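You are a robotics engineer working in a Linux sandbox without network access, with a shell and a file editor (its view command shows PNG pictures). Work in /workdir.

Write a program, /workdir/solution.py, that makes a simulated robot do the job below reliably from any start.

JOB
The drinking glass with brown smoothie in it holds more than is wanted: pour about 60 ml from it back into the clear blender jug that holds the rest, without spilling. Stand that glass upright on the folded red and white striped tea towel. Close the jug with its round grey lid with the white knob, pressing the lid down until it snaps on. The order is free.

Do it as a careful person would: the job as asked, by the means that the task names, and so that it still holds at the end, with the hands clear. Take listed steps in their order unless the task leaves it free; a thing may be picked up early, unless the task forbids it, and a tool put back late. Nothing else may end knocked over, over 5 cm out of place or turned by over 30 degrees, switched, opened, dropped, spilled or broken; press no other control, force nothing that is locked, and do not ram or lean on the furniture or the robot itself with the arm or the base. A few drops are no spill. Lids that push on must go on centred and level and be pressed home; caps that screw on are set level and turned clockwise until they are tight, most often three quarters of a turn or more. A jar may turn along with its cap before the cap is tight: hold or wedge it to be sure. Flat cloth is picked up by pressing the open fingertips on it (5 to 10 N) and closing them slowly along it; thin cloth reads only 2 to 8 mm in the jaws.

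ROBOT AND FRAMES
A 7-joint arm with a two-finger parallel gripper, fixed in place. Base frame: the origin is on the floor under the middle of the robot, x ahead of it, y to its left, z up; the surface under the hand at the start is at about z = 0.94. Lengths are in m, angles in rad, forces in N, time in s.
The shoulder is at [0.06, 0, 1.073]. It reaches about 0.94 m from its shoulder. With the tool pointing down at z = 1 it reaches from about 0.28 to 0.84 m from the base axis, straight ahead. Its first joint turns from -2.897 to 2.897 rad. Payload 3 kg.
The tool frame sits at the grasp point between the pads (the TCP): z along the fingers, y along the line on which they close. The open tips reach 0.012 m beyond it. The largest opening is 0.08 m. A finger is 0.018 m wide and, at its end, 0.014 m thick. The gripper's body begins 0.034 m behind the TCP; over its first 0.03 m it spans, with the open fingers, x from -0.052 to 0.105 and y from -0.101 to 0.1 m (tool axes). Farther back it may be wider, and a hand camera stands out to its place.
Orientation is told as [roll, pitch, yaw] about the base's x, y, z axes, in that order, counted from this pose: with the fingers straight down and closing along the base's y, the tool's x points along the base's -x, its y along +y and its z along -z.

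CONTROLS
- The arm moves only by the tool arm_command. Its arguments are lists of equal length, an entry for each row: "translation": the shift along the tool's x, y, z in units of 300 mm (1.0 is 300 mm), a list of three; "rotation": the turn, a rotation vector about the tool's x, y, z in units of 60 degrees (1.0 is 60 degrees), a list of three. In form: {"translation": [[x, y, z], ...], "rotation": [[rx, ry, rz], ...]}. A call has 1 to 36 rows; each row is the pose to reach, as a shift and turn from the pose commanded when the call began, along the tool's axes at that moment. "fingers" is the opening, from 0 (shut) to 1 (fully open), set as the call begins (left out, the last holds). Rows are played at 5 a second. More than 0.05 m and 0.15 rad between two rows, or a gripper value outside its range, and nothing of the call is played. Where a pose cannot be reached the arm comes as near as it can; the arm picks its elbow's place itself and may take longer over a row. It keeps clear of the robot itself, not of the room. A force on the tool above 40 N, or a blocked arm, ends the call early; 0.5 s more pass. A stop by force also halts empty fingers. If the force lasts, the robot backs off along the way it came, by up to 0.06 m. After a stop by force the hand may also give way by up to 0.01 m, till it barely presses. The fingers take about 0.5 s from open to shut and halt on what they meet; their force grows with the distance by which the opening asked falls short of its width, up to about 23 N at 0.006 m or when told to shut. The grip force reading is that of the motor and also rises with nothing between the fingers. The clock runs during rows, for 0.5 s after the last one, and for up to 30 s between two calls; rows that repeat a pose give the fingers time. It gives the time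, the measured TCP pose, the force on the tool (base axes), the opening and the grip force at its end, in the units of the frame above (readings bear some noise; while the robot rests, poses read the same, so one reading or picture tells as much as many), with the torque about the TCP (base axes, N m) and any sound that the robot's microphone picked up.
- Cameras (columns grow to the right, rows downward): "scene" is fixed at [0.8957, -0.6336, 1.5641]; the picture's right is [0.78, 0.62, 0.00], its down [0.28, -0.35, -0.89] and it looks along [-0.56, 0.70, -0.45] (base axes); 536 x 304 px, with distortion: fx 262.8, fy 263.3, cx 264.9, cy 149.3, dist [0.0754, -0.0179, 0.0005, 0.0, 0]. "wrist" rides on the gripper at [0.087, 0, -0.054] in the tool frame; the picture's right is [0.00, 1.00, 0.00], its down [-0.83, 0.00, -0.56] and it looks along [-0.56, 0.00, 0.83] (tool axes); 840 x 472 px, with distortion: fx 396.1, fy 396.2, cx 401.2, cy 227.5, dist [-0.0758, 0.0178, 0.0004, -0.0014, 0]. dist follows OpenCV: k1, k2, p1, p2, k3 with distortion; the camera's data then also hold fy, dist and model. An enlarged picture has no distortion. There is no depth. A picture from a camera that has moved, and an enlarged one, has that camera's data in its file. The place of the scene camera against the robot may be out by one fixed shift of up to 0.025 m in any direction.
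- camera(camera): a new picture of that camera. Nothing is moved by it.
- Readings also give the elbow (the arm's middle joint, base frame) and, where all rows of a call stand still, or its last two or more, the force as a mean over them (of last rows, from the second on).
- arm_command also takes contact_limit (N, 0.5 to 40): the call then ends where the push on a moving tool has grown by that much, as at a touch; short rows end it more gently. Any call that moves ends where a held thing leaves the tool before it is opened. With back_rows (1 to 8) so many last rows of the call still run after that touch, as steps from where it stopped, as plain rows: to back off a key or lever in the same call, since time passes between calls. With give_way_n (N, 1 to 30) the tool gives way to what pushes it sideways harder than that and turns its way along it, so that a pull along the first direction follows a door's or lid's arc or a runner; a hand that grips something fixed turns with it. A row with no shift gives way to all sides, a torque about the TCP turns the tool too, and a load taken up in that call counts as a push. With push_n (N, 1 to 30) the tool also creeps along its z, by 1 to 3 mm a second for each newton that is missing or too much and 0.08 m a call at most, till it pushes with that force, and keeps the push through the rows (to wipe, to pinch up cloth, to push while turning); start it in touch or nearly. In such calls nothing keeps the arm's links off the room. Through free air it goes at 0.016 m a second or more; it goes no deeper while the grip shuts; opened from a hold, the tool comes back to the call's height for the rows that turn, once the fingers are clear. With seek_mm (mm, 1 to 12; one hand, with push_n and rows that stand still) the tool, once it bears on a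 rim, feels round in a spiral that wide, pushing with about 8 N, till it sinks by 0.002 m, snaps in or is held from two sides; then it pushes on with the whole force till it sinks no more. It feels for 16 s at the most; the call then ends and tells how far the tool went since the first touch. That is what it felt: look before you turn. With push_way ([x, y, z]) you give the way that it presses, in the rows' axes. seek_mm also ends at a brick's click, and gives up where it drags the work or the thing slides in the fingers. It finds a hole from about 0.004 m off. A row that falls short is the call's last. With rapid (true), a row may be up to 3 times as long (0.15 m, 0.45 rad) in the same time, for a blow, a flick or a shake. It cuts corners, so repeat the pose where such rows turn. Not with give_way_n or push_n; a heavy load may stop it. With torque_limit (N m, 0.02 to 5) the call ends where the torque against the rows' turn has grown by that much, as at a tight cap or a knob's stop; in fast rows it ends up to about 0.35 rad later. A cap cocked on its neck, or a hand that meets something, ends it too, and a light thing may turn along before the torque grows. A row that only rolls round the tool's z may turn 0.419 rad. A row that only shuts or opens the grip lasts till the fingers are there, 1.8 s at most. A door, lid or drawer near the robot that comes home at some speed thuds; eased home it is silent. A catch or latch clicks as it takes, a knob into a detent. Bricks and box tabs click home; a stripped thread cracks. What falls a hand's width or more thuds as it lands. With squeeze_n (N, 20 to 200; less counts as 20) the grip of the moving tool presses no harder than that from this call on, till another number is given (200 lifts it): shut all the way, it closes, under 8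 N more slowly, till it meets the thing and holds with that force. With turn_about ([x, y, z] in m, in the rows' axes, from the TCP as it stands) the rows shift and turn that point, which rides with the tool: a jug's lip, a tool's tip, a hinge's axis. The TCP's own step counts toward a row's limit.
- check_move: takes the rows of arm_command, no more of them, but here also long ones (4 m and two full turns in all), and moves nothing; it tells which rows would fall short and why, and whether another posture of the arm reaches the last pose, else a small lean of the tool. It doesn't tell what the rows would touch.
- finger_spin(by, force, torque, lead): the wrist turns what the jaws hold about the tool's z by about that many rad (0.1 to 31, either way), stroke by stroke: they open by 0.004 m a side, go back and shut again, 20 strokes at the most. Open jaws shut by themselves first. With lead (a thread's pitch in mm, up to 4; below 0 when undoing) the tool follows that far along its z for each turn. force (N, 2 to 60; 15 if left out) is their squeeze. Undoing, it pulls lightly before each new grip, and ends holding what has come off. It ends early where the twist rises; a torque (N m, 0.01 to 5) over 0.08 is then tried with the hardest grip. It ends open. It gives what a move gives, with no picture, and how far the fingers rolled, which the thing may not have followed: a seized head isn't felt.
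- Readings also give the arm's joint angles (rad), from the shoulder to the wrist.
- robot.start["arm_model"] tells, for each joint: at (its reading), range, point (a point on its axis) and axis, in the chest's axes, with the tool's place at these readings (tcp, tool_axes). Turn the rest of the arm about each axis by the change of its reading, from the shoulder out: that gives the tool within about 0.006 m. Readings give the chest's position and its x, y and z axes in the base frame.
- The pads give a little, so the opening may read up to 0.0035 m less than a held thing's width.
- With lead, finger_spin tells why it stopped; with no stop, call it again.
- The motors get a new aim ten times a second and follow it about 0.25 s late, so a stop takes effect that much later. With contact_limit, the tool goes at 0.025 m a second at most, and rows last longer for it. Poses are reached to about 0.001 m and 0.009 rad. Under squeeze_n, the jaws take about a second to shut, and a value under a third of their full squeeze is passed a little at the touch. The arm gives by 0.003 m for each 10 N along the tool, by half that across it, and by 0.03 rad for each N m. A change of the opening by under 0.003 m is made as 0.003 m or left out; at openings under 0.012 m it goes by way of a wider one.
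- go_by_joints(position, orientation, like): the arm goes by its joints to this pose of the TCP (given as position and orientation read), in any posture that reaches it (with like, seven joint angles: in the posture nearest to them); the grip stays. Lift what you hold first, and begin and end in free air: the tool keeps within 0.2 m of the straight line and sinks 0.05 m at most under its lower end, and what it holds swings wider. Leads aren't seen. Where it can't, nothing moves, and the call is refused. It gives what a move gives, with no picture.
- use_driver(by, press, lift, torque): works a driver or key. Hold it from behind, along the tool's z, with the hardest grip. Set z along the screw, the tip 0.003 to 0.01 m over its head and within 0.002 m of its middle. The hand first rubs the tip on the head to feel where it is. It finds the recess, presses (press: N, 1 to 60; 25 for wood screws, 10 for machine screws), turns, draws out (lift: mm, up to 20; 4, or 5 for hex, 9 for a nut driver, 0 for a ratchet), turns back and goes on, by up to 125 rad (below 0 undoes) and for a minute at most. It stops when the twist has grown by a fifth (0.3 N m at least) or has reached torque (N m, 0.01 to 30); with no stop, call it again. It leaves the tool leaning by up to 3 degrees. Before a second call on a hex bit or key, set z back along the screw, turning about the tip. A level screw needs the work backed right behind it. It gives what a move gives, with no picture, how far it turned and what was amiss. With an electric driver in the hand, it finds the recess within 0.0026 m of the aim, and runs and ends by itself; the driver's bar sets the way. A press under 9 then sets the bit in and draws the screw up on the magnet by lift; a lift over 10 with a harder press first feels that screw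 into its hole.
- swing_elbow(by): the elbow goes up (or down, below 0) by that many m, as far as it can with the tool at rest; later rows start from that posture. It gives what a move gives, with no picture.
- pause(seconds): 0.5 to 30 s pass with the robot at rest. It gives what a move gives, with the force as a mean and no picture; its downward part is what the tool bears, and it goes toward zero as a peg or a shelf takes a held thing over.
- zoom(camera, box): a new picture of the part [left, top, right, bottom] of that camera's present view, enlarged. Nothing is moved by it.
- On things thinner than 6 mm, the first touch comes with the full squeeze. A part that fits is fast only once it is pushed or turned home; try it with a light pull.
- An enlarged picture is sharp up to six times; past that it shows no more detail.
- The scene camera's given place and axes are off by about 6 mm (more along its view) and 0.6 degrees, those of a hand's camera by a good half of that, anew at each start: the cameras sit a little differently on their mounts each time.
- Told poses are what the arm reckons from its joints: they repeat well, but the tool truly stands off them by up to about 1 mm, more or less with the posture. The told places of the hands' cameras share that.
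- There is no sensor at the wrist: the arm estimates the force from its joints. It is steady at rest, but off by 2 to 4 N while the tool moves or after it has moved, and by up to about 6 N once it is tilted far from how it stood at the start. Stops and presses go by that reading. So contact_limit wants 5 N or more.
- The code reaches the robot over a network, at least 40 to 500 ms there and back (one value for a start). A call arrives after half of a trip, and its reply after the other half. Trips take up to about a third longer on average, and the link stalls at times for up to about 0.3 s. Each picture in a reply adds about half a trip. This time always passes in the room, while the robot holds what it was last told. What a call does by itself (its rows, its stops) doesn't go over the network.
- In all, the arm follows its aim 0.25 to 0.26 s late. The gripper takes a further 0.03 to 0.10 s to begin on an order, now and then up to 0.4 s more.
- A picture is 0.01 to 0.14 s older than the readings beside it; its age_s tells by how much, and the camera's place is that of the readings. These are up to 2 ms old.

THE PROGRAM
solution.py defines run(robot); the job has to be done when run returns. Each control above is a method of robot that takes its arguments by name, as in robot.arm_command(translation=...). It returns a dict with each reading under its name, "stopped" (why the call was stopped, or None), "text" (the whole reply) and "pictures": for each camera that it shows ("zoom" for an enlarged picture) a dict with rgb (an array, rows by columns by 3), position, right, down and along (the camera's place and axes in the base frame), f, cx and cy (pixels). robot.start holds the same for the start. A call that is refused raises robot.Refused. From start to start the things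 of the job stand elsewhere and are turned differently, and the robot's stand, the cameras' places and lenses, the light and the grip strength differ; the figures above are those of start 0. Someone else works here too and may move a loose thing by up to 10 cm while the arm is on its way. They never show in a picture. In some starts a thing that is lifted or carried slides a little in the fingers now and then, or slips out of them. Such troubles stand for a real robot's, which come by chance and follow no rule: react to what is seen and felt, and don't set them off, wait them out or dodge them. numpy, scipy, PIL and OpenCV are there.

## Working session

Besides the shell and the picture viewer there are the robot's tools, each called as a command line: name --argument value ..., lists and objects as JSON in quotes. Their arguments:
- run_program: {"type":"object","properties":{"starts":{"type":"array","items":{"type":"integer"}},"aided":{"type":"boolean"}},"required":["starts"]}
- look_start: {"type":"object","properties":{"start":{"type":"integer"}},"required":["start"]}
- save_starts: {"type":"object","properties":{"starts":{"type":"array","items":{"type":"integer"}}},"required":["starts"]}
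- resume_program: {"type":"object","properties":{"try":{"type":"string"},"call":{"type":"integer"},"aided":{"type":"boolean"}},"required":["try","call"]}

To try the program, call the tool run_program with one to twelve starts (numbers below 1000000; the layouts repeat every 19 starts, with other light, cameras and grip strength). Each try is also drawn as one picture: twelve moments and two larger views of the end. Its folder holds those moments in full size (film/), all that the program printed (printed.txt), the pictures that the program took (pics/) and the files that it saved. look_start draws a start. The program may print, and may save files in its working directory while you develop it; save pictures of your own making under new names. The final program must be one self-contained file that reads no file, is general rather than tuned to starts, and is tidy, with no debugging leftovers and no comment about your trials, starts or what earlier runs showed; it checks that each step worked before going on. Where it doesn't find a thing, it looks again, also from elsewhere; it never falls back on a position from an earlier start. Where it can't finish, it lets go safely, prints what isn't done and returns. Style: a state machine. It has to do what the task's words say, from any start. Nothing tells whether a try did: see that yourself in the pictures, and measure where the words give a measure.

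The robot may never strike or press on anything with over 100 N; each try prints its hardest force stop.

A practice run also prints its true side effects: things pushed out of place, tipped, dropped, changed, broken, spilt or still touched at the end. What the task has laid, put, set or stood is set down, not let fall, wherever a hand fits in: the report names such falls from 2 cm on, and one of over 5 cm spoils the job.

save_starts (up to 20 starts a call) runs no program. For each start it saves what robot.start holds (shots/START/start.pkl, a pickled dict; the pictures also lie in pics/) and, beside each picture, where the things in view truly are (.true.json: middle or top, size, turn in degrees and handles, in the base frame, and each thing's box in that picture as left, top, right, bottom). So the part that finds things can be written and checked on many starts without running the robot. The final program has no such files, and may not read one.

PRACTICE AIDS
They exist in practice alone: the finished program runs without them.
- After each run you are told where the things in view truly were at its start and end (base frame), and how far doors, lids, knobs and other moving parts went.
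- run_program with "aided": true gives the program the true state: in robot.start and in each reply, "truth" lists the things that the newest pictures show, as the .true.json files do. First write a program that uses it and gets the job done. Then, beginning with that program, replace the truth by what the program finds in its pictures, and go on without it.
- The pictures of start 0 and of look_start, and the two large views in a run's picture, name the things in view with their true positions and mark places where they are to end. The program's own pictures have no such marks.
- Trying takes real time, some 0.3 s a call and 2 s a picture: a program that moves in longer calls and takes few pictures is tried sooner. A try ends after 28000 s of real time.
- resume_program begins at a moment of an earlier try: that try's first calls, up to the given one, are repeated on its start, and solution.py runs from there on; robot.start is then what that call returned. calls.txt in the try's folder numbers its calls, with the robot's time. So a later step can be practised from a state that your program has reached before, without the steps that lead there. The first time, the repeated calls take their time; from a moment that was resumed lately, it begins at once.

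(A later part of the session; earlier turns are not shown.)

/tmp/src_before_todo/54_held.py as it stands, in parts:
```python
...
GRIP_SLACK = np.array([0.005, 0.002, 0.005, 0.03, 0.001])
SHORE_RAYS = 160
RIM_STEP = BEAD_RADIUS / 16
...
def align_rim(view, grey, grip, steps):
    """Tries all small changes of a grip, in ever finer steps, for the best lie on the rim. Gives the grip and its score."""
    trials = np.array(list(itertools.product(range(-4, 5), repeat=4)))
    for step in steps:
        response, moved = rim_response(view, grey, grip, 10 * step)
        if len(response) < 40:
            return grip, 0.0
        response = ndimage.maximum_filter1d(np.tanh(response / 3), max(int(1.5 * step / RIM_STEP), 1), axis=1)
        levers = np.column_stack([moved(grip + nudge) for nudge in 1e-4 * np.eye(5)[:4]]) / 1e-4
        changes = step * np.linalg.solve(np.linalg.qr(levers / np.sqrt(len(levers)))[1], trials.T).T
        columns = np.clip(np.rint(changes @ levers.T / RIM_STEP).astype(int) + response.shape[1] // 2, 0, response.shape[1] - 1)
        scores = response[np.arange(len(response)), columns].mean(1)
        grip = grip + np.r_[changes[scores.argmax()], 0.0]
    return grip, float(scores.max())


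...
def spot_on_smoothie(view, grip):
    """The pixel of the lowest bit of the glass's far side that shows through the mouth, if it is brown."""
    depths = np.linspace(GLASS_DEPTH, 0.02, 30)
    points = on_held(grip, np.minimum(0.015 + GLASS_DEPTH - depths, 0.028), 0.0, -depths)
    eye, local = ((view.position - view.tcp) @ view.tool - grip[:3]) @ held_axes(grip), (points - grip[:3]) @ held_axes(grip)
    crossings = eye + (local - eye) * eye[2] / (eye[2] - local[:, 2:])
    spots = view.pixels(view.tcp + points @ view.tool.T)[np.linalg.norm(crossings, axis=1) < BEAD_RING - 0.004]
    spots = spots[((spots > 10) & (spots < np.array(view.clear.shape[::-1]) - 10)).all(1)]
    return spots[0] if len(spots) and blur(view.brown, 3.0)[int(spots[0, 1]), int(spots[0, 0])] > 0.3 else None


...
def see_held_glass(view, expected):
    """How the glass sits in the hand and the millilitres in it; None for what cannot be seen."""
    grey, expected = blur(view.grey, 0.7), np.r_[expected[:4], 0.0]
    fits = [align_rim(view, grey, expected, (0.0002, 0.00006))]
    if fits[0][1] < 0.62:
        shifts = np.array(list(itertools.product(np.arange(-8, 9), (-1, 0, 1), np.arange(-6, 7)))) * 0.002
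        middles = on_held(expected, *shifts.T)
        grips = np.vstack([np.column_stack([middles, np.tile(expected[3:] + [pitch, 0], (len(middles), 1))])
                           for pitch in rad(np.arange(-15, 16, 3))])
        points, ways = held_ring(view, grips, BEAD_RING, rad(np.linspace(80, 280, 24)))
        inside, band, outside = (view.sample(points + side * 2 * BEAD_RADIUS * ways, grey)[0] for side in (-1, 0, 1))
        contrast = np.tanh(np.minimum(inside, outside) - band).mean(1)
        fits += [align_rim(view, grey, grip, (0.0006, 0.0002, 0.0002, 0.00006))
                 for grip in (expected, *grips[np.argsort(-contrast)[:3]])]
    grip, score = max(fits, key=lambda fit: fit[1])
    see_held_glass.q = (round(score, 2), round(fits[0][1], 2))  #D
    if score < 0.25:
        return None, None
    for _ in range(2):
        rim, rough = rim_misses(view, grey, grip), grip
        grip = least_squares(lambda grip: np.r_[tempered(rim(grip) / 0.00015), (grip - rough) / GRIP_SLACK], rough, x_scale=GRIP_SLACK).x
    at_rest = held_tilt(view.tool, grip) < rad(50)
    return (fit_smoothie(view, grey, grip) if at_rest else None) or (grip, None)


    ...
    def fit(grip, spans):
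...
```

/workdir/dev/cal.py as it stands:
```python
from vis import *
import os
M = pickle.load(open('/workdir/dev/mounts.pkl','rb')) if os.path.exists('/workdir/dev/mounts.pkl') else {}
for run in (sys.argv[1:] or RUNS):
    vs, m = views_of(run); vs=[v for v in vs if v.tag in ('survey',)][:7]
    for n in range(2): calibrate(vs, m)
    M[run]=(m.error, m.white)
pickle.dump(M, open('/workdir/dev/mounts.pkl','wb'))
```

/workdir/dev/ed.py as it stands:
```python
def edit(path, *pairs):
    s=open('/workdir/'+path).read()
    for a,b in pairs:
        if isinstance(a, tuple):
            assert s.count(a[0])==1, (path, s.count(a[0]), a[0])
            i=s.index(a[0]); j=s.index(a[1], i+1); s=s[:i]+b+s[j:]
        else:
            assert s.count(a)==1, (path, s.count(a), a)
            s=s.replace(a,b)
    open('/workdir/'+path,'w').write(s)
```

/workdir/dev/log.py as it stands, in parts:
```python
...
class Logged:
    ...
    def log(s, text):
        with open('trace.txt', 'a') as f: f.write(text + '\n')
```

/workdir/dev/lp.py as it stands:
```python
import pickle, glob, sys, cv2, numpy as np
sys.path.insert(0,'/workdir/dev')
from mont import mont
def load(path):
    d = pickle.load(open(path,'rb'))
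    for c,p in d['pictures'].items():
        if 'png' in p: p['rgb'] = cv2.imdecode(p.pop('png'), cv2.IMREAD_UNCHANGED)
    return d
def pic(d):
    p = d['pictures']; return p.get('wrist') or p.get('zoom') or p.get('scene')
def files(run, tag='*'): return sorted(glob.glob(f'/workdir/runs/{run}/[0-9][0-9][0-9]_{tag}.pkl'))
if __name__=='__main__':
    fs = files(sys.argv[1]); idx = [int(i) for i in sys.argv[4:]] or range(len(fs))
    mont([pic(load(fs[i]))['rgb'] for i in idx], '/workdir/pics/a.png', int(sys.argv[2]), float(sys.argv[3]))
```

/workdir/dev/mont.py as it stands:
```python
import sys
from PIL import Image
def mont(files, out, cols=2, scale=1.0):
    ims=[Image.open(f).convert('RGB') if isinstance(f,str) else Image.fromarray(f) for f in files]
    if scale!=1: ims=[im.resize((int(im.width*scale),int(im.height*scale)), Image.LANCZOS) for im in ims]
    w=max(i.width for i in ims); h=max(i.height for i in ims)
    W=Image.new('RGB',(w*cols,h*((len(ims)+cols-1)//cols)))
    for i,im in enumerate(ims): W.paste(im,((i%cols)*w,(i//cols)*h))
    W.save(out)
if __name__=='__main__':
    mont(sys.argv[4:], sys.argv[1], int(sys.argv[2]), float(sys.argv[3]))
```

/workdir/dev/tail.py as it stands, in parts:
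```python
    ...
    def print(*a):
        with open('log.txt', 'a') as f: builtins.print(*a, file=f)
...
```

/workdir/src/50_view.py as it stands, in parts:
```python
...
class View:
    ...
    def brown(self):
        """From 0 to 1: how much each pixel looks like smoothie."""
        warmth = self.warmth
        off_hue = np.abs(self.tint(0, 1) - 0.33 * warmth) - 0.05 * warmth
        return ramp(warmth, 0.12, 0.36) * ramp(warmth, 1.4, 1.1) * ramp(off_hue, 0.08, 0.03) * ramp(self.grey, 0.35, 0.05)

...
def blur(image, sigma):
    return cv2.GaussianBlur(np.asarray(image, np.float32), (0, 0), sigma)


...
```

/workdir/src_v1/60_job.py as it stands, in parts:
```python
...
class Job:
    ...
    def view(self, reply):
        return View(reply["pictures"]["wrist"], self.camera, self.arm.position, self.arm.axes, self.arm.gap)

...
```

run_program --starts '[46,47,48,49,50,51]' --aided true

```text
start 46: the program ran to its end; ended at 640 s after 345 calls; force stops 0; side effects: none; picture: runs/016_start46/film.png
truly, at the start (base frame, m): patterned glass middle [0.721, -0.183, 0.997], turned -101.0 degrees; blender jug middle [0.596, 0.351, 1.063], turned 69.0 degrees; folded tea towel middle [0.515, 0.042, 0.948], turned 126.0 degrees
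truly, at the end (base frame, m): patterned glass middle [0.721, -0.183, 0.997], turned -101.0 degrees; blender jug middle [0.596, 0.351, 1.063], turned 69.0 degrees; folded tea towel middle [0.515, 0.042, 0.948], turned 126.0 degrees; blender lid middle [0.58, -0.27, 0.964], turned -90.0 degrees; spinach leaf middle [0.568, -0.374, 0.959], turned 21.0 degrees; spinach leaf middle [0.567, -0.441, 0.959], turned 38.0 degrees; spinach leaf middle [0.493, -0.413, 0.96], turned -101.0 degrees; wooden board middle [0.535, -0.472, 0.948], turned -90.0 degrees; spinach leaf middle [0.584, -0.488, 0.96], turned -128.0 degrees; jabuticaba berry middle [0.714, -0.444, 0.957], turned 146.0 degrees; jabuticaba berry middle [0.733, -0.428, 0.957], turned 98.0 degrees; berry dish middle [0.735, -0.455, 0.96], turned -90.0 degrees; jabuticaba berry middle [0.734, -0.458, 0.956], turned -88.0 degrees; jabuticaba berry middle [0.715, -0.475, 0.956], turned -167.0 degrees; jabuticaba berry middle [0.753, -0.439, 0.956], turned 52.0 degrees; jabuticaba berry middle [0.735, -0.484, 0.957], turned -41.0 degrees
truly, parts that move: drive coupling turns from 0 (shut) to 360 (open) degrees: 0 at the start, 0 to 0 on the way, 0 at the end; pulse button slides from 0 (shut) to 4 (open) mm: -0 at the start, -0 to -0 on the way, -0 at the end; blender speed dial turns from 0 (shut) to 135 (open) degrees: 0 at the start, 0 to 0 on the way, 0 at the end

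start 47: the program ran to its end; ended at 411 s after 161 calls; force stops 1, the hardest at 40 N; side effects: glass is still touched; picture: runs/016_start47/film.png
truly, at the start (base frame, m): patterned glass middle [0.421, -0.563, 0.997], turned 20.0 degrees; blender jug middle [0.675, -0.154, 1.063], turned -42.0 degrees; folded tea towel middle [0.272, -0.148, 0.948], turned 53.0 degrees
truly, at the end (base frame, m): patterned glass middle [0.444, -0.384, 1.332], turned 116.0 degrees; blender jug middle [0.675, -0.154, 1.063], turned -42.0 degrees; folded tea towel middle [0.272, -0.148, 0.948], turned 53.0 degrees; banana middle [0.772, -0.364, 1.026], turned -135.0 degrees; banana middle [0.795, -0.406, 1.037], turned -135.0 degrees
truly, parts that move: kitchen light dimmer knob turns from 0 (shut) to 270 (open) degrees: 270 at the start, 270 to 270 on the way, 270 at the end; drive coupling turns from 0 (shut) to 360 (open) degrees: 0 at the start, 0 to 0 on the way, 0 at the end; blender speed dial turns from 0 (shut) to 135 (open) degrees: 0 at the start, 0 to 0 on the way, 0 at the end; pulse button slides from 0 (shut) to 4 (open) mm: -0 at the start, -0 to -0 on the way, -0 at the end

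start 48: the program ran to its end; ended at 249 s after 143 calls; force stops 0; side effects: none; picture: runs/016_start48/film.png
truly, at the start (base frame, m): patterned glass middle [0.817, 0.04, 0.997], turned -153.0 degrees; blender jug middle [0.547, 0.137, 1.063], turned 99.0 degrees; folded tea towel middle [0.436, -0.234, 0.948], turned -78.0 degrees
truly, at the end (base frame, m): patterned glass middle [0.435, -0.232, 1.013], turned -151.0 degrees; blender jug middle [0.545, 0.143, 1.063], turned 99.0 degrees; folded tea towel middle [0.436, -0.234, 0.948], turned -78.0 degrees; blender lid middle [0.542, 0.166, 1.198], turned 18.0 degrees; spinach leaf middle [0.618, -0.424, 0.959], turned 21.0 degrees; spinach leaf middle [0.543, -0.463, 0.96], turned -101.0 degrees
truly, parts that move: drive coupling turns from 0 (shut) to 360 (open) degrees: 0 at the start, 0 to 0 on the way, 0 at the end; pulse button slides from 0 (shut) to 4 (open) mm: -0 at the start, -0 to -0 on the way, -0 at the end; blender speed dial turns from 0 (shut) to 135 (open) degrees: 0 at the start, 0 to 0 on the way, 0 at the end

start 49: the program ran to its end; ended at 564 s after 417 calls; force stops 0; side effects: none; picture: runs/016_start49/film.png
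truly, at the start (base frame, m): patterned glass middle [0.904, -0.026, 0.997], turned -3.0 degrees; blender jug middle [0.42, 0.233, 1.063], turned 22.0 degrees; folded tea towel middle [0.292, -0.168, 0.948], turned 2.0 degrees
truly, at the end (base frame, m): patterned glass middle [0.904, -0.026, 0.997], turned -3.0 degrees; blender jug middle [0.42, 0.233, 1.063], turned 22.0 degrees; folded tea towel middle [0.292, -0.168, 0.948], turned 2.0 degrees
truly, parts that move: drive coupling turns from 0 (shut) to 360 (open) degrees: 0 at the start, 0 to 0 on the way, 0 at the end; pulse button slides from 0 (shut) to 4 (open) mm: -0 at the start, -0 to -0 on the way, -0 at the end; blender speed dial turns from 0 (shut) to 135 (open) degrees: 0 at the start, 0 to 0 on the way, 0 at the end

start 50: the program ran to its end; ended at 263 s after 143 calls; force stops 0; side effects: none; picture: runs/016_start50/film.png
truly, at the start (base frame, m): patterned glass middle [0.872, 0.012, 0.997], turned 35.0 degrees; blender jug middle [0.547, 0.181, 1.063], turned 17.0 degrees; folded tea towel middle [0.288, 0.119, 0.948], turned 123.0 degrees
truly, at the end (base frame, m): patterned glass middle [0.292, 0.122, 1.013], turned -118.0 degrees; blender jug middle [0.547, 0.181, 1.063], turned 17.0 degrees; folded tea towel middle [0.288, 0.119, 0.948], turned 123.0 degrees; blender lid middle [0.569, 0.188, 1.199], turned 17.0 degrees
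truly, parts that move: drive coupling turns from 0 (shut) to 360 (open) degrees: 0 at the start, 0 to 0 on the way, 0 at the end; pulse button slides from 0 (shut) to 4 (open) mm: -0 at the start, -0 to -0 on the way, -0 at the end; blender speed dial turns from 0 (shut) to 135 (open) degrees: 0 at the start, 0 to 0 on the way, 0 at the end

start 51: the program ran to its end; ended at 243 s after 141 calls; force stops 0; side effects: none; picture: runs/016_start51/film.png
truly, at the start (base frame, m): patterned glass middle [0.79, -0.166, 0.997], turned -85.0 degrees; blender jug middle [0.346, 0.173, 1.063], turned 29.0 degrees; folded tea towel middle [0.374, -0.184, 0.948], turned -81.0 degrees
truly, at the end (base frame, m): patterned glass middle [0.374, -0.184, 1.013], turned -7.0 degrees; blender jug middle [0.344, 0.176, 1.063], turned 29.0 degrees; folded tea towel middle [0.375, -0.184, 0.948], turned -81.0 degrees; blender lid middle [0.364, 0.188, 1.199], turned 28.0 degrees; spinach leaf middle [0.568, -0.374, 0.959], turned 21.0 degrees; spinach leaf middle [0.493, -0.413, 0.96], turned -101.0 degrees
truly, parts that move: drive coupling turns from 0 (shut) to 360 (open) degrees: 0 at the start, 0 to 0 on the way, 0 at the end; pulse button slides from 0 (shut) to 4 (open) mm: -0 at the start, -0 to -0 on the way, -0 at the end; blender speed dial turns from 0 (shut) to 135 (open) degrees: 0 at the start, 0 to 0 on the way, 0 at the end
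```

```bash
cd /workdir && cat > dev/lg.sh <<'EOF'
# short log: sh dev/lg.sh RUNNUMBER starts...
n=$1; shift
for s in "$@"; do echo "== $s"; grep -E '^(   POUR|   JUG|Poured|[a-z_]+:|   push|Trace|  File)' /workdir/runs/${n}_start$s/log.txt | cut -c1-150 | uniq -c | head -${LINES_MAX:-14}; grep -E '^[a-z_]+ [0-9]' /workdir/runs/${n}_start$s/log.txt | cut -d' ' -f1 | head -40 | tr '\n' ' '; echo; done
EOF
sh dev/lg.sh 016 46 47 48 49 50 51; head -20 runs/016_start46/log.txt | cut -c1-150;  head -20 runs/016_start49/log.txt | cut -c1-200; head -40 runs/016_start47/log.txt | cut -c1-200
```

```text
== 46
      9 take_glass: no clear way was found
      1 Poured about 0 ml. Not done: pouring the right amount, standing the glass on the towel, closing the jug.
survey take_glass recover survey take_glass recover survey take_glass recover survey take_glass recover survey take_glass recover survey take_glass recover survey take_glass recover survey take_glass recover survey take_glass recover 
== 47
      1    POUR from 93.9 aim 36.8 reached 77.42 expected 34.3 left 35.5 extra lag 0.19 poured 58.3
      1 stand_glass: a move ended early (stopped in row 13: the force on the tool passed its limit at 40 N (the readings are from after the stop); the command
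      1 stand_glass: no clear way was found
      1 put_glass_back: no clear way was found
      1 stand_glass: no clear way was found
      1 put_glass_back: no clear way was found
      1 stand_glass: no clear way was found
      1 put_glass_back: no clear way was found
      1 stand_glass: no clear way was found
      1 put_glass_back: no clear way was found
      1 stand_glass: no clear way was found
      1 put_glass_back: no clear way was found
      1 stand_glass: no clear way was found
      1 Poured about 58 ml. Not done: standing the glass on the towel, closing the jug.
survey take_glass take_glass carry_glass check_amount pour check_amount stand_glass take_glass carry_glass check_amount stand_glass recover stand_glass recover put_glass_back recover stand_glass recover put_glass_back recover stand_glass recover put_glass_back recover stand_glass recover put_glass_back recover stand_glass recover put_glass_back recover stand_glass 
== 48
      1    POUR from 93.4 aim 36.4 reached 77.4 expected 34.5 left 35.4 extra lag 0.14 poured 58.0
      1    JUG SAYS 57.4 handle 4.852015320544236
      1    push [0.5443 0.1605 1.2103] [-1.11  1.27 12.77] snap
      1 Poured about 57 ml. The job is done.
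survey take_glass carry_glass check_amount pour check_amount stand_glass take_glass carry_glass check_amount stand_glass take_lid seat_lid press_lid inspect 
== 49
      9 survey: no clear way was found
      1 Poured about 0 ml. Not done: pouring the right amount, standing the glass on the towel, closing the jug.
survey recover survey recover survey recover survey recover survey recover survey recover survey recover survey recover survey recover 
== 50
      1    POUR from 93.9 aim 36.7 reached 77.72 expected 32.8 left 33.9 extra lag 0.11 poured 59.8
      1    JUG SAYS 61.0 handle 3.4557519189487724
      1    push [0.5706 0.189  1.211 ] [ 4.72  0.75 13.45] 
      1    push [0.5709 0.189  1.2102] [ 6.17  0.92 20.57] snap
      1 Poured about 59 ml. The job is done.
survey take_glass carry_glass check_amount pour check_amount stand_glass take_glass carry_glass check_amount stand_glass take_lid seat_lid press_lid inspect 
== 51
      1    POUR from 93.9 aim 36.8 reached 77.34 expected 34.7 left 36.1 extra lag 0.25 poured 57.7
      1    JUG SAYS 57.9 handle None
      1    push [0.3682 0.1853 1.2101] [ 1.4   5.37 12.6 ] snap
      1 Poured about 56 ml. The job is done.
survey take_glass carry_glass check_amount pour check_amount stand_glass take_glass carry_glass check_amount stand_glass take_lid seat_lid press_lid inspect 
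survey 0.0
   route 32 0.05 68.0
   jug (array([0.6044, 0.3767, 0.94  ]), np.float64(0.13836285423911646))
   found [ 0.7221 -0.1813  0.94  ] 0.0 [ 0.5813 -0.2685  0.94  ] 0.0 [0.5124 0.0438 0.94  ] [0.6044 0.3767 0.94  ] 0.13836285423911646 4.3633231299858
   route 80 0.32 116.0
   route 80 0.09 116.0
   route 32 0.24 69.0
   route 32 0.13 69.0
take_glass 50.1
   route 7 115.88 19.0
   route 7 115.88 19.0
take_glass: no clear way was found
recover 58.3
survey 60.9
   route 0 0.55 180.0
   route 32 0.88 68.0
   jug (array([0.6031, 0.3761, 0.94  ]), np.float64(0.13848430607487766))
   found [ 0.7209 -0.181   0.94  ] 0.0 [ 0.5805 -0.2679  0.94  ] 0.0 [0.5124 0.0438 0.94  ] [0.6031 0.3761 0.94  ] 0.13848430607487766 4.3633231299858
   route 64 0.42 101.0
   route 66 0.09 101.0
survey 0.0
   route 65 0.37 100.0
   jug (array([0.4421, 0.2428, 0.94  ]), np.float64(0.14064293014258825))
   found [ 0.9047 -0.0255  0.94  ] 0.0 [ 0.5807 -0.3195  0.94  ] 0.0 [ 0.2938 -0.168   0.94  ] [0.4421 0.2428 0.94  ] 0.14064293014258825 None [ 0.0021  0.0023 -0.0029 -0.0026 -0.0022  0.0082]
   route 98 0.35 133.0
   route 66 0.13 106.0
   route None inf None
   route None inf None
survey: no clear way was found
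recover 53.4
survey 56.0
   route 0 0.38 180.0
   route 66 0.8 100.0
   jug (array([0.4413, 0.2427, 0.94  ]), np.float64(0.14084473017704996))
   found [ 0.9044 -0.0249  0.94  ] 0.0 [ 0.5805 -0.3194  0.94  ] 0.0 [ 0.2935 -0.168   0.94  ] [0.4413 0.2427 0.94  ] 0.14084473017704996 None [ 0.0014  0.0011 -0.0031 -0.0042 -0.0016  0.0071]
   route 98 0.35 133.0
   route 66 0.13 106.0
   route None inf None
   route None inf None
survey: no clear way was found
survey 0.0
   route 32 0.19 68.0
   jug (array([ 0.6923, -0.1699,  0.94  ]), np.float64(0.1421311392035459))
   found [ 0.4207 -0.5642  0.94  ] 0.0 [ 0.2199 -0.601   0.94  ] 0.0 [ 0.2755 -0.1515  0.94  ] [ 0.6923 -0.1699  0.94  ] 0.1421311392035459 2.443460952792061 [ 0.0041  0.0009  0.0016 -0.0034 -0.0059  
   route 129 0.52 159.0
   route 97 0.13 134.0
   route 32 0.36 69.0
   route 82 0.99 114.0
take_glass 61.5
   route 4 7.63 20.0
   glass [ 0.4199 -0.564   0.94  ] 0.0008
   glass [ 0.4191 -0.5638  0.94  ] 0.0008
   grip [61.9  1.2 -5.2] [14.5  0.2] 0.0726 tilt 0.5 V 94.2 (0.65, 0.65, 0.79, 14.9)
   grip [22.8  1.1 12.6] [4.3 0.7] 0.0798 tilt 9.9 V 93.8 (0.6, 0.37, 0.71, 4.2)
   grip [22.4  1.3 12.7] [4.4 0.7] 0.0798 tilt 8.6 V 93.9 (0.58, 0.57, 0.72, 4.3)
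   touch True -0.0007 [-2.1 -2.8  4.5] 
take_glass 105.1
   route 16 2.66 39.0
   glass [ 0.4199 -0.5645  0.94  ] 0.001
   glass [ 0.4197 -0.5645  0.94  ] 0.0002
   grip [61.   1.4 -6.4] [14.6  0.2] 0.0732 tilt 0.5 V 94.3 (0.7, 0.7, 0.76, 14.6)
   grip [60.2  1.1 -6.4] [15.  0.] 0.0732 tilt 1.1 V 92.3 (0.6, 0.58, 0.74, 15.1)
carry_glass 121.3
   route 39 1.11 66.0
   grip [60.2  1.3 -7.1] [15.1  0.1] 0.0732 tilt 0.2 V 93.7 (0.64, 0.64, 0.36, 15.2)
check_amount 130.0
pour 130.0
   grip [60.1  1.4 -6.7] [14.9  0.2] 0.0732 tilt 45.3 V 95.6 (0.72, 0.72, 0.84, 14.9)
   jug seen [0.001  0.0016 0.    ] (0.59, 0.49)
   grip [60.   1.1 -6.3] [14.9  0.1] 0.0732 tilt 60.7 V None (0.69, 0.69)
   grip [60.2  1.1 -5.9] [14.6  0.1] 0.0729 tilt 77.4 V None (0.67, 0.67)
   grip [60.4  1.1 -6.6] [14.5  0.2] 0.0729 tilt 25.0 V 36.8 (0.51, 0.51, 0.81, 15.2)
   grip [60.2  0.9 -7.4] [15.2 -0. ] 0.0729 tilt 0.7 V None (0.64, 0.64, 0.0, 15.2)
   POUR from 93.9 aim 36.8 reached 77.42 expected 34.3 left 35.5 extra lag 0.19 poured 58.3
check_amount 160.0
stand_glass 160.0
   route 66 1.29 146.0
   grip [63.1  0.5 -5.2] [13.4  0. ] 0.072 tilt 22.3 V 36.5 (0.68, 0.26, 0.6, 13.3)
   towel [-0.0028  0.0055  0.    ] (0.84, np.float64(0.009))
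   grip [62.5  0.6 -5.2] [13.5 -0. ] 0.072 tilt 0.3 V 37.2 (0.72, 0.72, 0.59, 13.4)
```

```bash
cd /workdir && grep check_move runs/016_start46/trace.txt | head -5 | cut -c1-600; echo; sed -n 40,75p runs/016_start47/log.txt | cut -c1-400; grep -n -B6 -A3 "passed its limit" runs/016_start47/trace.txt | cut -c1-420; echo; tail -28 runs/016_start48/log.txt | cut -c1-200
```

```text
   grip [62.5  0.6 -5.2] [13.5 -0. ] 0.072 tilt 0.3 V 37.2 (0.72, 0.72, 0.59, 13.4)
   towel [-0.0051 -0.0029  0.    ] (0.4, np.float64(0.006))
   grip [63.4  0.7 -5.6] [13.4  0.1] 0.072 tilt 0.1 V 36.1 (0.75, 0.75, 0.66, 13.3)
   touch True -0.0003 [3.4 0.  4.1] 
   glass [ 0.2753 -0.1508  0.94  ] 0.0007
   towel [-0.002 -0.002  0.   ] (0.73, np.float64(0.003))
take_glass 191.0
   route 64 0.42 149.0
   glass [ 0.2753 -0.1508  0.94  ] 0.0
   glass [ 0.2754 -0.1506  0.94  ] 0.0002
   grip [60.8  0.7 -5.9] [14.2  0.1] 0.0726 tilt 0.3 V 36.0 (0.75, 0.75, 0.7, 14.2)
   grip [60.9  0.8 -5.9] [14.3  0.1] 0.0726 tilt 0.3 V 36.0 (0.76, 0.76, 0.78, 14.4)
carry_glass 209.1
   route 43 0.97 76.0
   grip [68.1  1.1 -3.1] [11.4  0. ] 0.0714 tilt 3.0 V None (0.62, 0.61, 0.0, 11.4)
check_amount 216.8
stand_glass 216.8
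   route 56 2.15 132.0
   grip [74.4  0.8  0.4] [ 7.6 -0. ] 0.0702 tilt 28.4 V None (0.67, 0.31, 0.0, 7.6)
   towel [-0.0006  0.0041  0.    ] (0.78, np.float64(0.006))
   grip [  2271.6    189.6 -18068.4] [-21.5   0. ] 0.0687 tilt 34.7 V None (0.33, 0.0, 0.0, -21.5)
   towel None (0.05, np.float64(0.009))
stand_glass: a move ended early (stopped in row 13: the force on the tool passed its limit at 40 N (the readings are from after the stop); the commanded pose is now the measured one)
recover 236.0
stand_glass 239.3
   route None inf None
   route None inf None
stand_glass: no clear way was found
recover 253.0
put_glass_back 256.2
   route None inf None
   route None inf None
put_glass_back: no clear way was found
recover 270.0
stand_glass 273.4
   route None inf None
98-arm_command n=20 {} t=223.4 p=[0.2404, -0.2758, 1.1539] F=[6.1, -0.4, 0.2] gap=0.0702 q=[-0.367, -0.042, -0.995, 2.108, 0.6, 2.258, 0.567]  
99-arm_command n=8 {} t=225.9 p=[0.2405, -0.2763, 1.1538] F=[3.1, -0.5, -1.1] gap=0.0702 q=[-0.36, -0.363, -0.843, 2.192, 0.353, 1.916, 0.761]  
100-picture 38 stand_glass
101-arm_command n=8 {} t=229.3 p=[0.2409, -0.2764, 1.1546] F=[2.0, -0.9, -0.5] gap=0.0702 q=[-0.312, -0.049, -1.047, 2.108, 0.6, 2.253, 0.572]  
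102-arm_command n=7 {} t=231.6 p=[0.2551, -0.2248, 1.0698] F=[2.4, -1.7, -0.5] gap=0.0687 q=[-0.295, -0.087, -0.991, 2.365, 0.579, 2.014, 0.494]  
103-picture 39 stand_glass
104:arm_command n=35 {} t=236.0 p=[0.4396, -0.4019, 0.9797] F=[2.8, 2.8, 6.0] gap=0.0687 q=[-0.621, 0.869, -0.703, 1.421, 1.129, 2.309, 0.476] stopped in row 13: the force on the tool passed its limit at 40 N (the readings are from after the stop); the commanded pose is now the measured one 
105-arm_command n=2 {} t=237.3 p=[0.4392, -0.402, 0.9798] F=[4.7, -0.6, 2.3] gap=0.0687 q=[-0.621, 0.867, -0.703, 1.422, 1.127, 2.307, 0.475]  
106-arm_command n=6 {} t=239.3 p=[0.4389, -0.4019, 1.0395] F=[2.8, -0.6, -2.3] gap=0.0681 q=[-0.625, 0.775, -0.709, 1.415, 1.127, 2.354, 0.562]  
107-swing_elbow n=0 {'by': 0.3} t=245.2 p=[0.4388, -0.4018, 1.0393] F=[3.7, -0.3, 0.0] gap=0.0681 q=[-0.813, 0.689, -0.421, 1.435, 0.998, 2.239, 0.627]   | out of reach, approached as far as the arm can: row 1

   grip [67.8  1.1 -5.2] [12.1  0.2] 0.0713 tilt 2.6 V 36.4 (0.62, 0.55, 0.76, 12.2)
   touch True -0.0009 [-1.  -4.1  3.7] 
   glass [ 0.4354 -0.2335  0.94  ] 0.0011
   towel [-0.0015 -0.0058  0.    ] (0.74, np.float64(0.006))
take_lid 189.6
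   route 66 0.39 100.0
   jug (array([0.5445, 0.16  , 0.94  ]), np.float64(0.1474044047175342))
   JUG SAYS 57.4 handle 4.852015320544236
   route 8 0.36 118.0
   lid [ 0.6312 -0.3206  0.94  ] 0.0006
   lid [ 0.6309 -0.321   0.94  ] 0.0005
   lid grip [ 0.5  1.  18.9] [89.5  1.7] 0.0373 0.9
seat_lid 210.4
   route 23 1.72 194.0
   lid grip [-0.4  0.9 18.8] [89.   1.6] 0.0373 0.82
   lid grip [-0.6  0.7 18.9] [89.1  1.4] 0.0373 0.88
   jug seen [0.0001 0.0001 0.    ] [-0.0003  0.0012  0.    ] (0.63, 0.4)
   lid grip [-0.7  0.9 18.6] [89.3  1.3] 0.0373 0.83
   touch True 0.001 [1.  0.4 2.6] 
press_lid 227.9
   push [0.5443 0.1605 1.2103] [-1.11  1.27 12.77] snap
inspect 239.3
   route 241 0.45 255.0
   lid on jug [0.5415 0.1668 0.94  ]
   route 224 0.21 240.0
   glass [ 0.436  -0.2315  0.94  ] 0.0021
   towel [0.002 0.    0.   ] (0.58, np.float64(0.003))
Poured about 57 ml. The job is done.
```

```bash
cd /workdir && for s in 47 48 50 51; do grep -B4 POUR runs/016_start$s/log.txt | cut -c1-120; ls runs/016_start$s/*_pour.pkl | tail -1; done; grep -o "grasp_force[^,]*" -m2 runs/016_start47/calls.txt; python3 - <<'EOF'
import sys; sys.path.insert(0,'dev')
from lp import *
ims=[]
for s in (47,48,50,51):
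    d=load(files(f'016_start{s}','pour')[-1]); ims.append(pic(d)['rgb']); print(d['reading']['grasp_force'],d['reading']['force'])
a=files('016_start47')
ims+=[pic(load(a[i]))['rgb'] for i in (38,39)]
mont(ims,'/workdir/pics/a.png',2,0.8)
EOF
```

```text
   grip [60.   1.1 -6.3] [14.9  0.1] 0.0732 tilt 60.7 V None (0.69, 0.69)
   grip [60.2  1.1 -5.9] [14.6  0.1] 0.0729 tilt 77.4 V None (0.67, 0.67)
   grip [60.4  1.1 -6.6] [14.5  0.2] 0.0729 tilt 25.0 V 36.8 (0.51, 0.51, 0.81, 15.2)
   grip [60.2  0.9 -7.4] [15.2 -0. ] 0.0729 tilt 0.7 V None (0.64, 0.64, 0.0, 15.2)
   POUR from 93.9 aim 36.8 reached 77.42 expected 34.3 left 35.5 extra lag 0.19 poured 58.3
runs/016_start47/028_pour.pkl
   grip [61.3  1.3 -7.5] [15.   0.1] 0.0727 tilt 60.7 V None (0.69, 0.69)
   grip [61.1  0.9 -7.5] [14.2  0.1] 0.0727 tilt 77.4 V None (0.69, 0.69)
   grip [61.1  0.9 -7. ] [13.7 -0. ] 0.0727 tilt 25.8 V None (0.73, 0.73, 0.33, 13.7)
   grip [60.6  1.  -6.8] [14.3  0.1] 0.0727 tilt 0.5 V 36.3 (0.78, 0.78, 0.76, 14.6)
   POUR from 93.4 aim 36.4 reached 77.4 expected 34.5 left 35.4 extra lag 0.14 poured 58.0
runs/016_start48/023_pour.pkl
   grip [59.2  0.6 -8.3] [15.   0.1] 0.073 tilt 60.3 V None (0.58, 0.58)
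   grip [59.6  0.7 -7.3] [14.1  0.1] 0.073 tilt 77.7 V None (0.7, 0.7)
   grip [59.4  0.8 -8.1] [14.2  0.1] 0.073 tilt 25.2 V None (0.74, 0.74, 0.26, 14.2)
   grip [59.9  0.9 -7.4] [13.9 -0. ] 0.073 tilt 0.3 V 35.0 (0.72, 0.72, 0.74, 14.0)
   POUR from 93.9 aim 36.7 reached 77.72 expected 32.8 left 33.9 extra lag 0.11 poured 59.8
runs/016_start50/023_pour.pkl
   grip [60.3  0.  -3.7] [14.9  0.2] 0.0724 tilt 60.8 V None (0.58, 0.58)
   grip [60.8  0.2 -3.6] [14.3  0.2] 0.0724 tilt 77.3 V None (0.62, 0.62)
   grip [60.4  0.1 -4.1] [14.2  0.1] 0.0724 tilt 25.2 V None (0.59, 0.58, 0.24, 14.2)
   grip [61.  -0.1 -4.1] [14.3  0.1] 0.0724 tilt 0.4 V 37.5 (0.69, 0.69, 0.63, 14.4)
   POUR from 93.9 aim 36.8 reached 77.34 expected 34.7 left 36.1 extra lag 0.25 poured 57.7
runs/016_start51/023_pour.pkl
36.0 [1.8, -1.0, 0.7]
44.1 [-0.2, -2.0, -1.6]
25.6 [1.7, 0.3, -1.3]
43.5 [0.6, 3.4, -2.3]
```

View /workdir/pics/a.png

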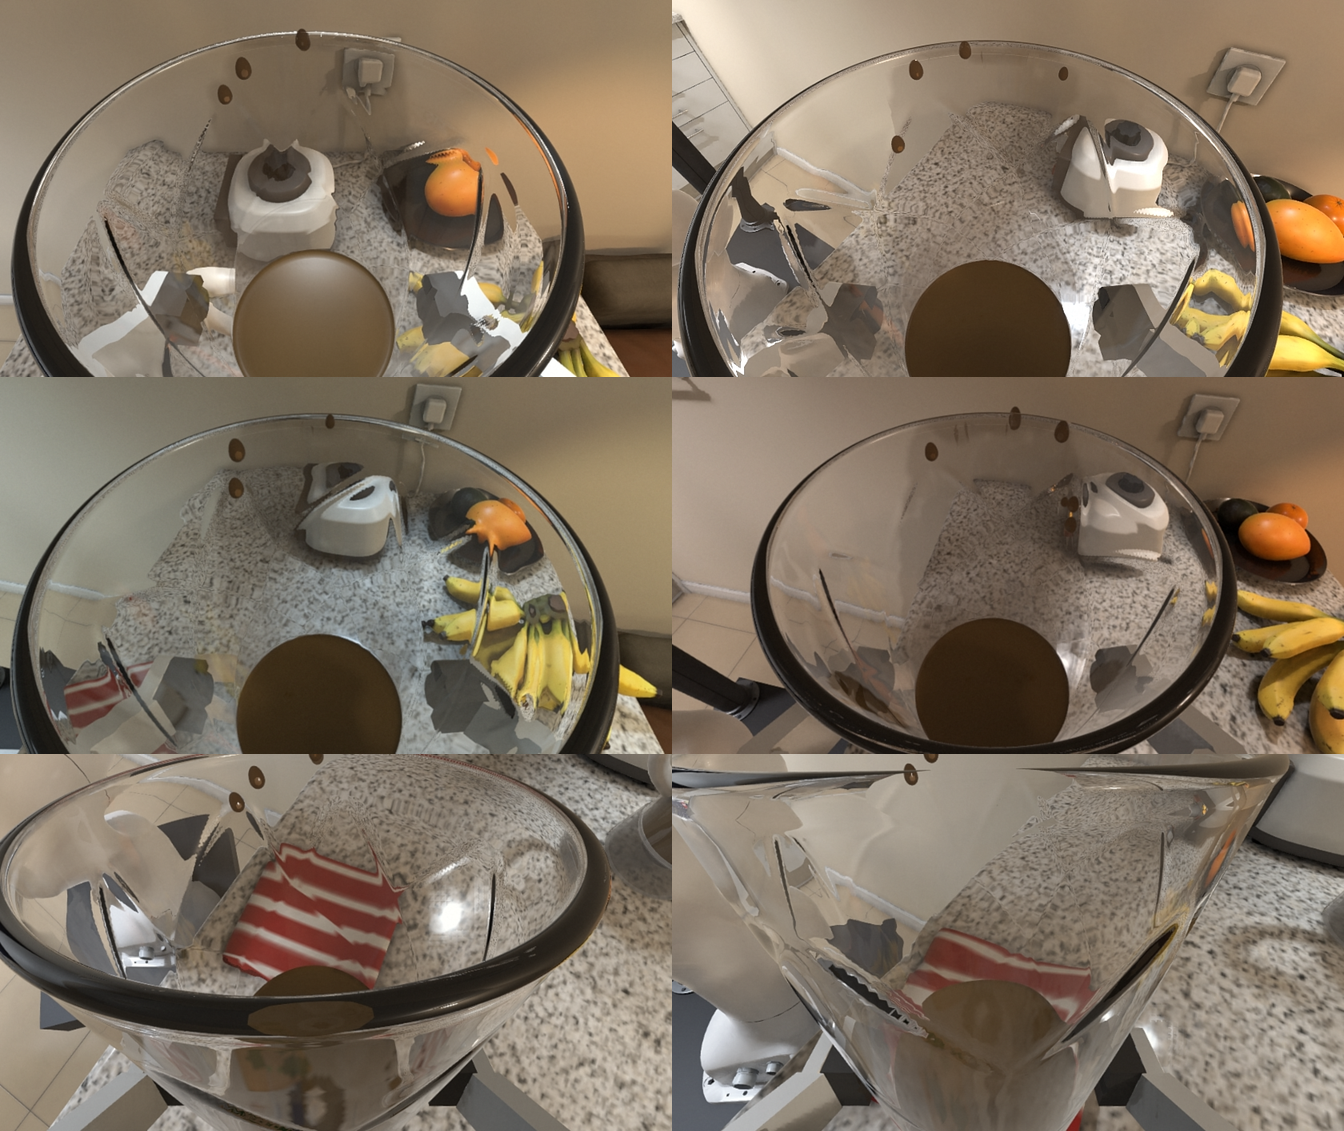

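```bash
cd /workdir && cat dev/t25.py | head -50; for r in runs/01[3-6]_*; do python3 - "$r" <<'EOF'
import sys,glob,pickle
r=sys.argv[1]; fs=sorted(glob.glob(r+'/*_pour.pkl'))
if fs:
    d=pickle.load(open(fs[0],'rb'))['reading']; print(r,d['grasp_force'],d['finger_gap'])
EOF
done
```

```text
from vis import *
np.set_printoptions(suppress=True,linewidth=200)
verbose='-v' in sys.argv
runs=[a for a in sys.argv[1:] if a[0]!='-'] or ['014_start44','014_start43','014_start40','013_start43','012_start41','012_start39']
allp=[];allv=[];tt=[]
for run in runs:
    g=None; rec=[]; lastgap=None
    for v in calibrated(run):
        r=load(v.file)['reading']; gap=r['finger_gap']
        if not 0.06<gap<0.0795 or v.tag=='survey': g=None; continue
        if g is None: g=np.array([0.0667,0,-0.0074,rad(14),0]) if run<'014' else np.array([0.0612,0,-0.0054,rad(14),0]); lastgap=gap
        e=g.copy(); e[:3]=on_held(g,0,0,-(gap-lastgap)/0.165)[0]; lastgap=gap
        t0=time.time(); g2,vol=see_held_glass(v,e); tt.append(time.time()-t0)
        t=v.truth.get('patterned glass'); err=np.full(3,np.nan)
        if g2 is not None:
            g=g2
            if t: err=((v.tcp+on_held(g,0,0,-0.0557)[0]@v.tool.T-t['centre'])*1000)
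        tilt=np.degrees(held_tilt(v.tool,g))
        rec.append((gap,np.degrees(g[3]),vol,tilt,g2 is None,err@v.tool,see_held_glass.q[0]))
        if verbose: print(run[-2:],v.file.split('/')[-1][:9], gap,(g[:3]*1000).round(1), np.degrees(g[3:]).round(1), 'tilt',round(tilt,1),t and t['tilt'], 'V',vol and round(vol,1), see_held_glass.q, err.round(1), round(tt[-1],2), '' if g2 is not None else 'NONE')
    dp=[];dv=[]
    for k,grp in itertools.groupby(rec,key=lambda r:r[0]):
        p=np.array([r[1] for r in grp])
        if len(p)>2: dp+=list(p-np.median(p))
    for k,grp in itertools.groupby(rec,key=lambda r:r[3]>69):
        p=np.array([r[2] for r in grp if r[2] is not None and r[3]<50])
        if not k and len(p)>1 and np.ptp(p)<15: dv+=list(p-np.median(p))
    print(run,'n',len(rec),'none',sum(r[4] for r in rec),'novol',sum(r[2] is None and r[3]<50 for r in rec),'pitch rms %.2f max %.2f'%(np.sqrt(np.mean(np.square(dp))),np.abs(dp).max()),'vol rms %.2f max %.2f'%(np.sqrt(np.mean(np.square(dv or [0]))),np.abs(dv or [0]).max()))
    E=np.array([r[5] for r in rec if r[0]>0.0695]); E=E-np.nanmedian(E,0); print('    err rms',np.sqrt(np.nanmean(E**2,0)).round(2),'max',np.nanmax(np.abs(E),0).round(1),'scores',np.percentile([r[6] for r in rec],[0,20,50]))
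    allp+=dp; allv+=dv
print('ALL pitch rms %.2f vol rms %.2f time %.2f'%(np.sqrt(np.mean(np.square(allp))),np.sqrt(np.mean(np.square(allv))),np.mean(tt)))
runs/013_start43 26.6 0.071
runs/014_start40 21.6 0.0722
runs/014_start43 29.3 0.0726
runs/014_start44 22.6 0.0728
runs/015_start38 26.3 0.0726
runs/015_start40 22.8 0.0727
runs/015_start45 26.9 0.0736
runs/016_start47 35.8 0.0732
runs/016_start48 43.8 0.0727
runs/016_start50 26.4 0.073
runs/016_start51 44.1 0.0724
```

```bash
cd /workdir && cat > /tmp/e4.py <<'EOF'
import sys; sys.path.insert(0,'/workdir/dev')
from ed import edit
edit('src/54_held.py',
 ('''    """The pixel of the lowest bit of the glass's far side that shows through the mouth, if it is brown."""''',
  '''    """The pixel of the lowest bit of the glass's far side that shows through the mouth, or None."""'''),
 ('''    return spots[0] if len(spots) and blur(view.brown, 3.0)[int(spots[0, 1]), int(spots[0, 0])] > 0.3 else None''',
  '''    return spots[0] if len(spots) else None'''),
 ('''        changes = step * np.linalg.solve(np.linalg.qr(levers / np.sqrt(len(levers)))[1], trials.T).T
''','''        stiffness = np.vstack([levers / np.sqrt(len(levers)), np.diag(0.00005 / GRIP_SLACK[:4])])
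        changes = step * np.linalg.solve(np.linalg.qr(stiffness)[1], trials.T).T
'''),
 ('''    grip, score = max(fits, key=lambda fit: fit[1])
    see_held_glass.q = (round(score, 2), round(fits[0][1], 2))  #D
    if score < 0.25:
''','''    grip, score = max(fits, key=lambda fit: fit[1] * np.all(np.abs(fit[0] - expected) <= GRIP_REACH))
    see_held_glass.q = (round(score, 2), round(fits[0][1], 2))  #D
    if score < 0.33 or np.any(np.abs(grip - expected) > GRIP_REACH):
'''),
 ('''SHORE_RAYS = 160''','''GRIP_REACH = np.array([0.016, 0.006, 0.025, 0.35, 0.1])
SHORE_RAYS = 160'''))
EOF
cd dev && python3 cal.py 016_start47 016_start48 016_start50 016_start51 && sed -i "s/if not 0.06<gap<0.0795 or v.tag=='survey'/if not (0.06<gap<0.0795 or (gap>0.07 and r['grasp_force']>15)) or v.tag=='survey'/; s/default_runs//" t25.py && R="014_start44 014_start43 014_start40 013_start43 015_start38 015_start40 015_start45 016_start47 016_start48 016_start50 016_start51"; python3 t25.py $R | grep -v "err rms"; python3 /tmp/e4.py;  python3 t25.py $R | grep -v "err rms"
```

```text
014_start44 n 21 none 0 novol 0 pitch rms 0.16 max 0.41 vol rms 0.73 max 1.58
014_start43 n 20 none 0 novol 0 pitch rms 0.36 max 1.13 vol rms 0.44 max 1.27
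014_start40 n 25 none 0 novol 8 pitch rms 0.15 max 0.39 vol rms 1.20 max 2.76
013_start43 n 15 none 0 novol 3 pitch rms 0.25 max 0.48 vol rms 0.55 max 1.35
015_start38 n 19 none 0 novol 0 pitch rms 0.12 max 0.27 vol rms 0.88 max 2.68
015_start40 n 17 none 0 novol 0 pitch rms 0.34 max 0.96 vol rms 1.31 max 2.88
015_start45 n 11 none 0 novol 1 pitch rms 0.32 max 0.59 vol rms 0.55 max 0.98
016_start47 n 19 none 0 novol 4 pitch rms 0.24 max 0.67 vol rms 0.73 max 1.65
016_start48 n 19 none 2 novol 3 pitch rms 0.34 max 0.68 vol rms 0.69 max 2.04
016_start50 n 17 none 0 novol 1 pitch rms 0.43 max 0.93 vol rms 0.97 max 1.87
016_start51 n 19 none 2 novol 3 pitch rms 0.21 max 0.50 vol rms 0.79 max 2.64
ALL pitch rms 0.29 vol rms 0.86 time 0.47
014_start44 n 21 none 0 novol 0 pitch rms 0.16 max 0.41 vol rms 0.73 max 1.58
014_start43 n 20 none 0 novol 0 pitch rms 0.36 max 1.13 vol rms 0.45 max 1.28
014_start40 n 25 none 0 novol 8 pitch rms 0.15 max 0.39 vol rms 1.15 max 2.64
013_start43 n 15 none 1 novol 3 pitch rms 0.25 max 0.48 vol rms 0.55 max 1.35
015_start38 n 19 none 0 novol 0 pitch rms 0.13 max 0.33 vol rms 1.13 max 2.75
015_start40 n 17 none 0 novol 0 pitch rms 0.34 max 0.96 vol rms 1.31 max 2.88
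015_start45 n 11 none 0 novol 1 pitch rms 0.32 max 0.59 vol rms 0.55 max 0.98
016_start47 n 19 none 1 novol 1 pitch rms 0.20 max 0.43 vol rms 0.79 max 1.64
016_start48 n 19 none 2 novol 3 pitch rms 0.34 max 0.68 vol rms 0.69 max 2.04
016_start50 n 17 none 0 novol 1 pitch rms 0.43 max 0.93 vol rms 0.97 max 1.85
016_start51 n 19 none 2 novol 3 pitch rms 0.20 max 0.50 vol rms 0.80 max 2.68
ALL pitch rms 0.29 vol rms 0.89 time 0.56
```

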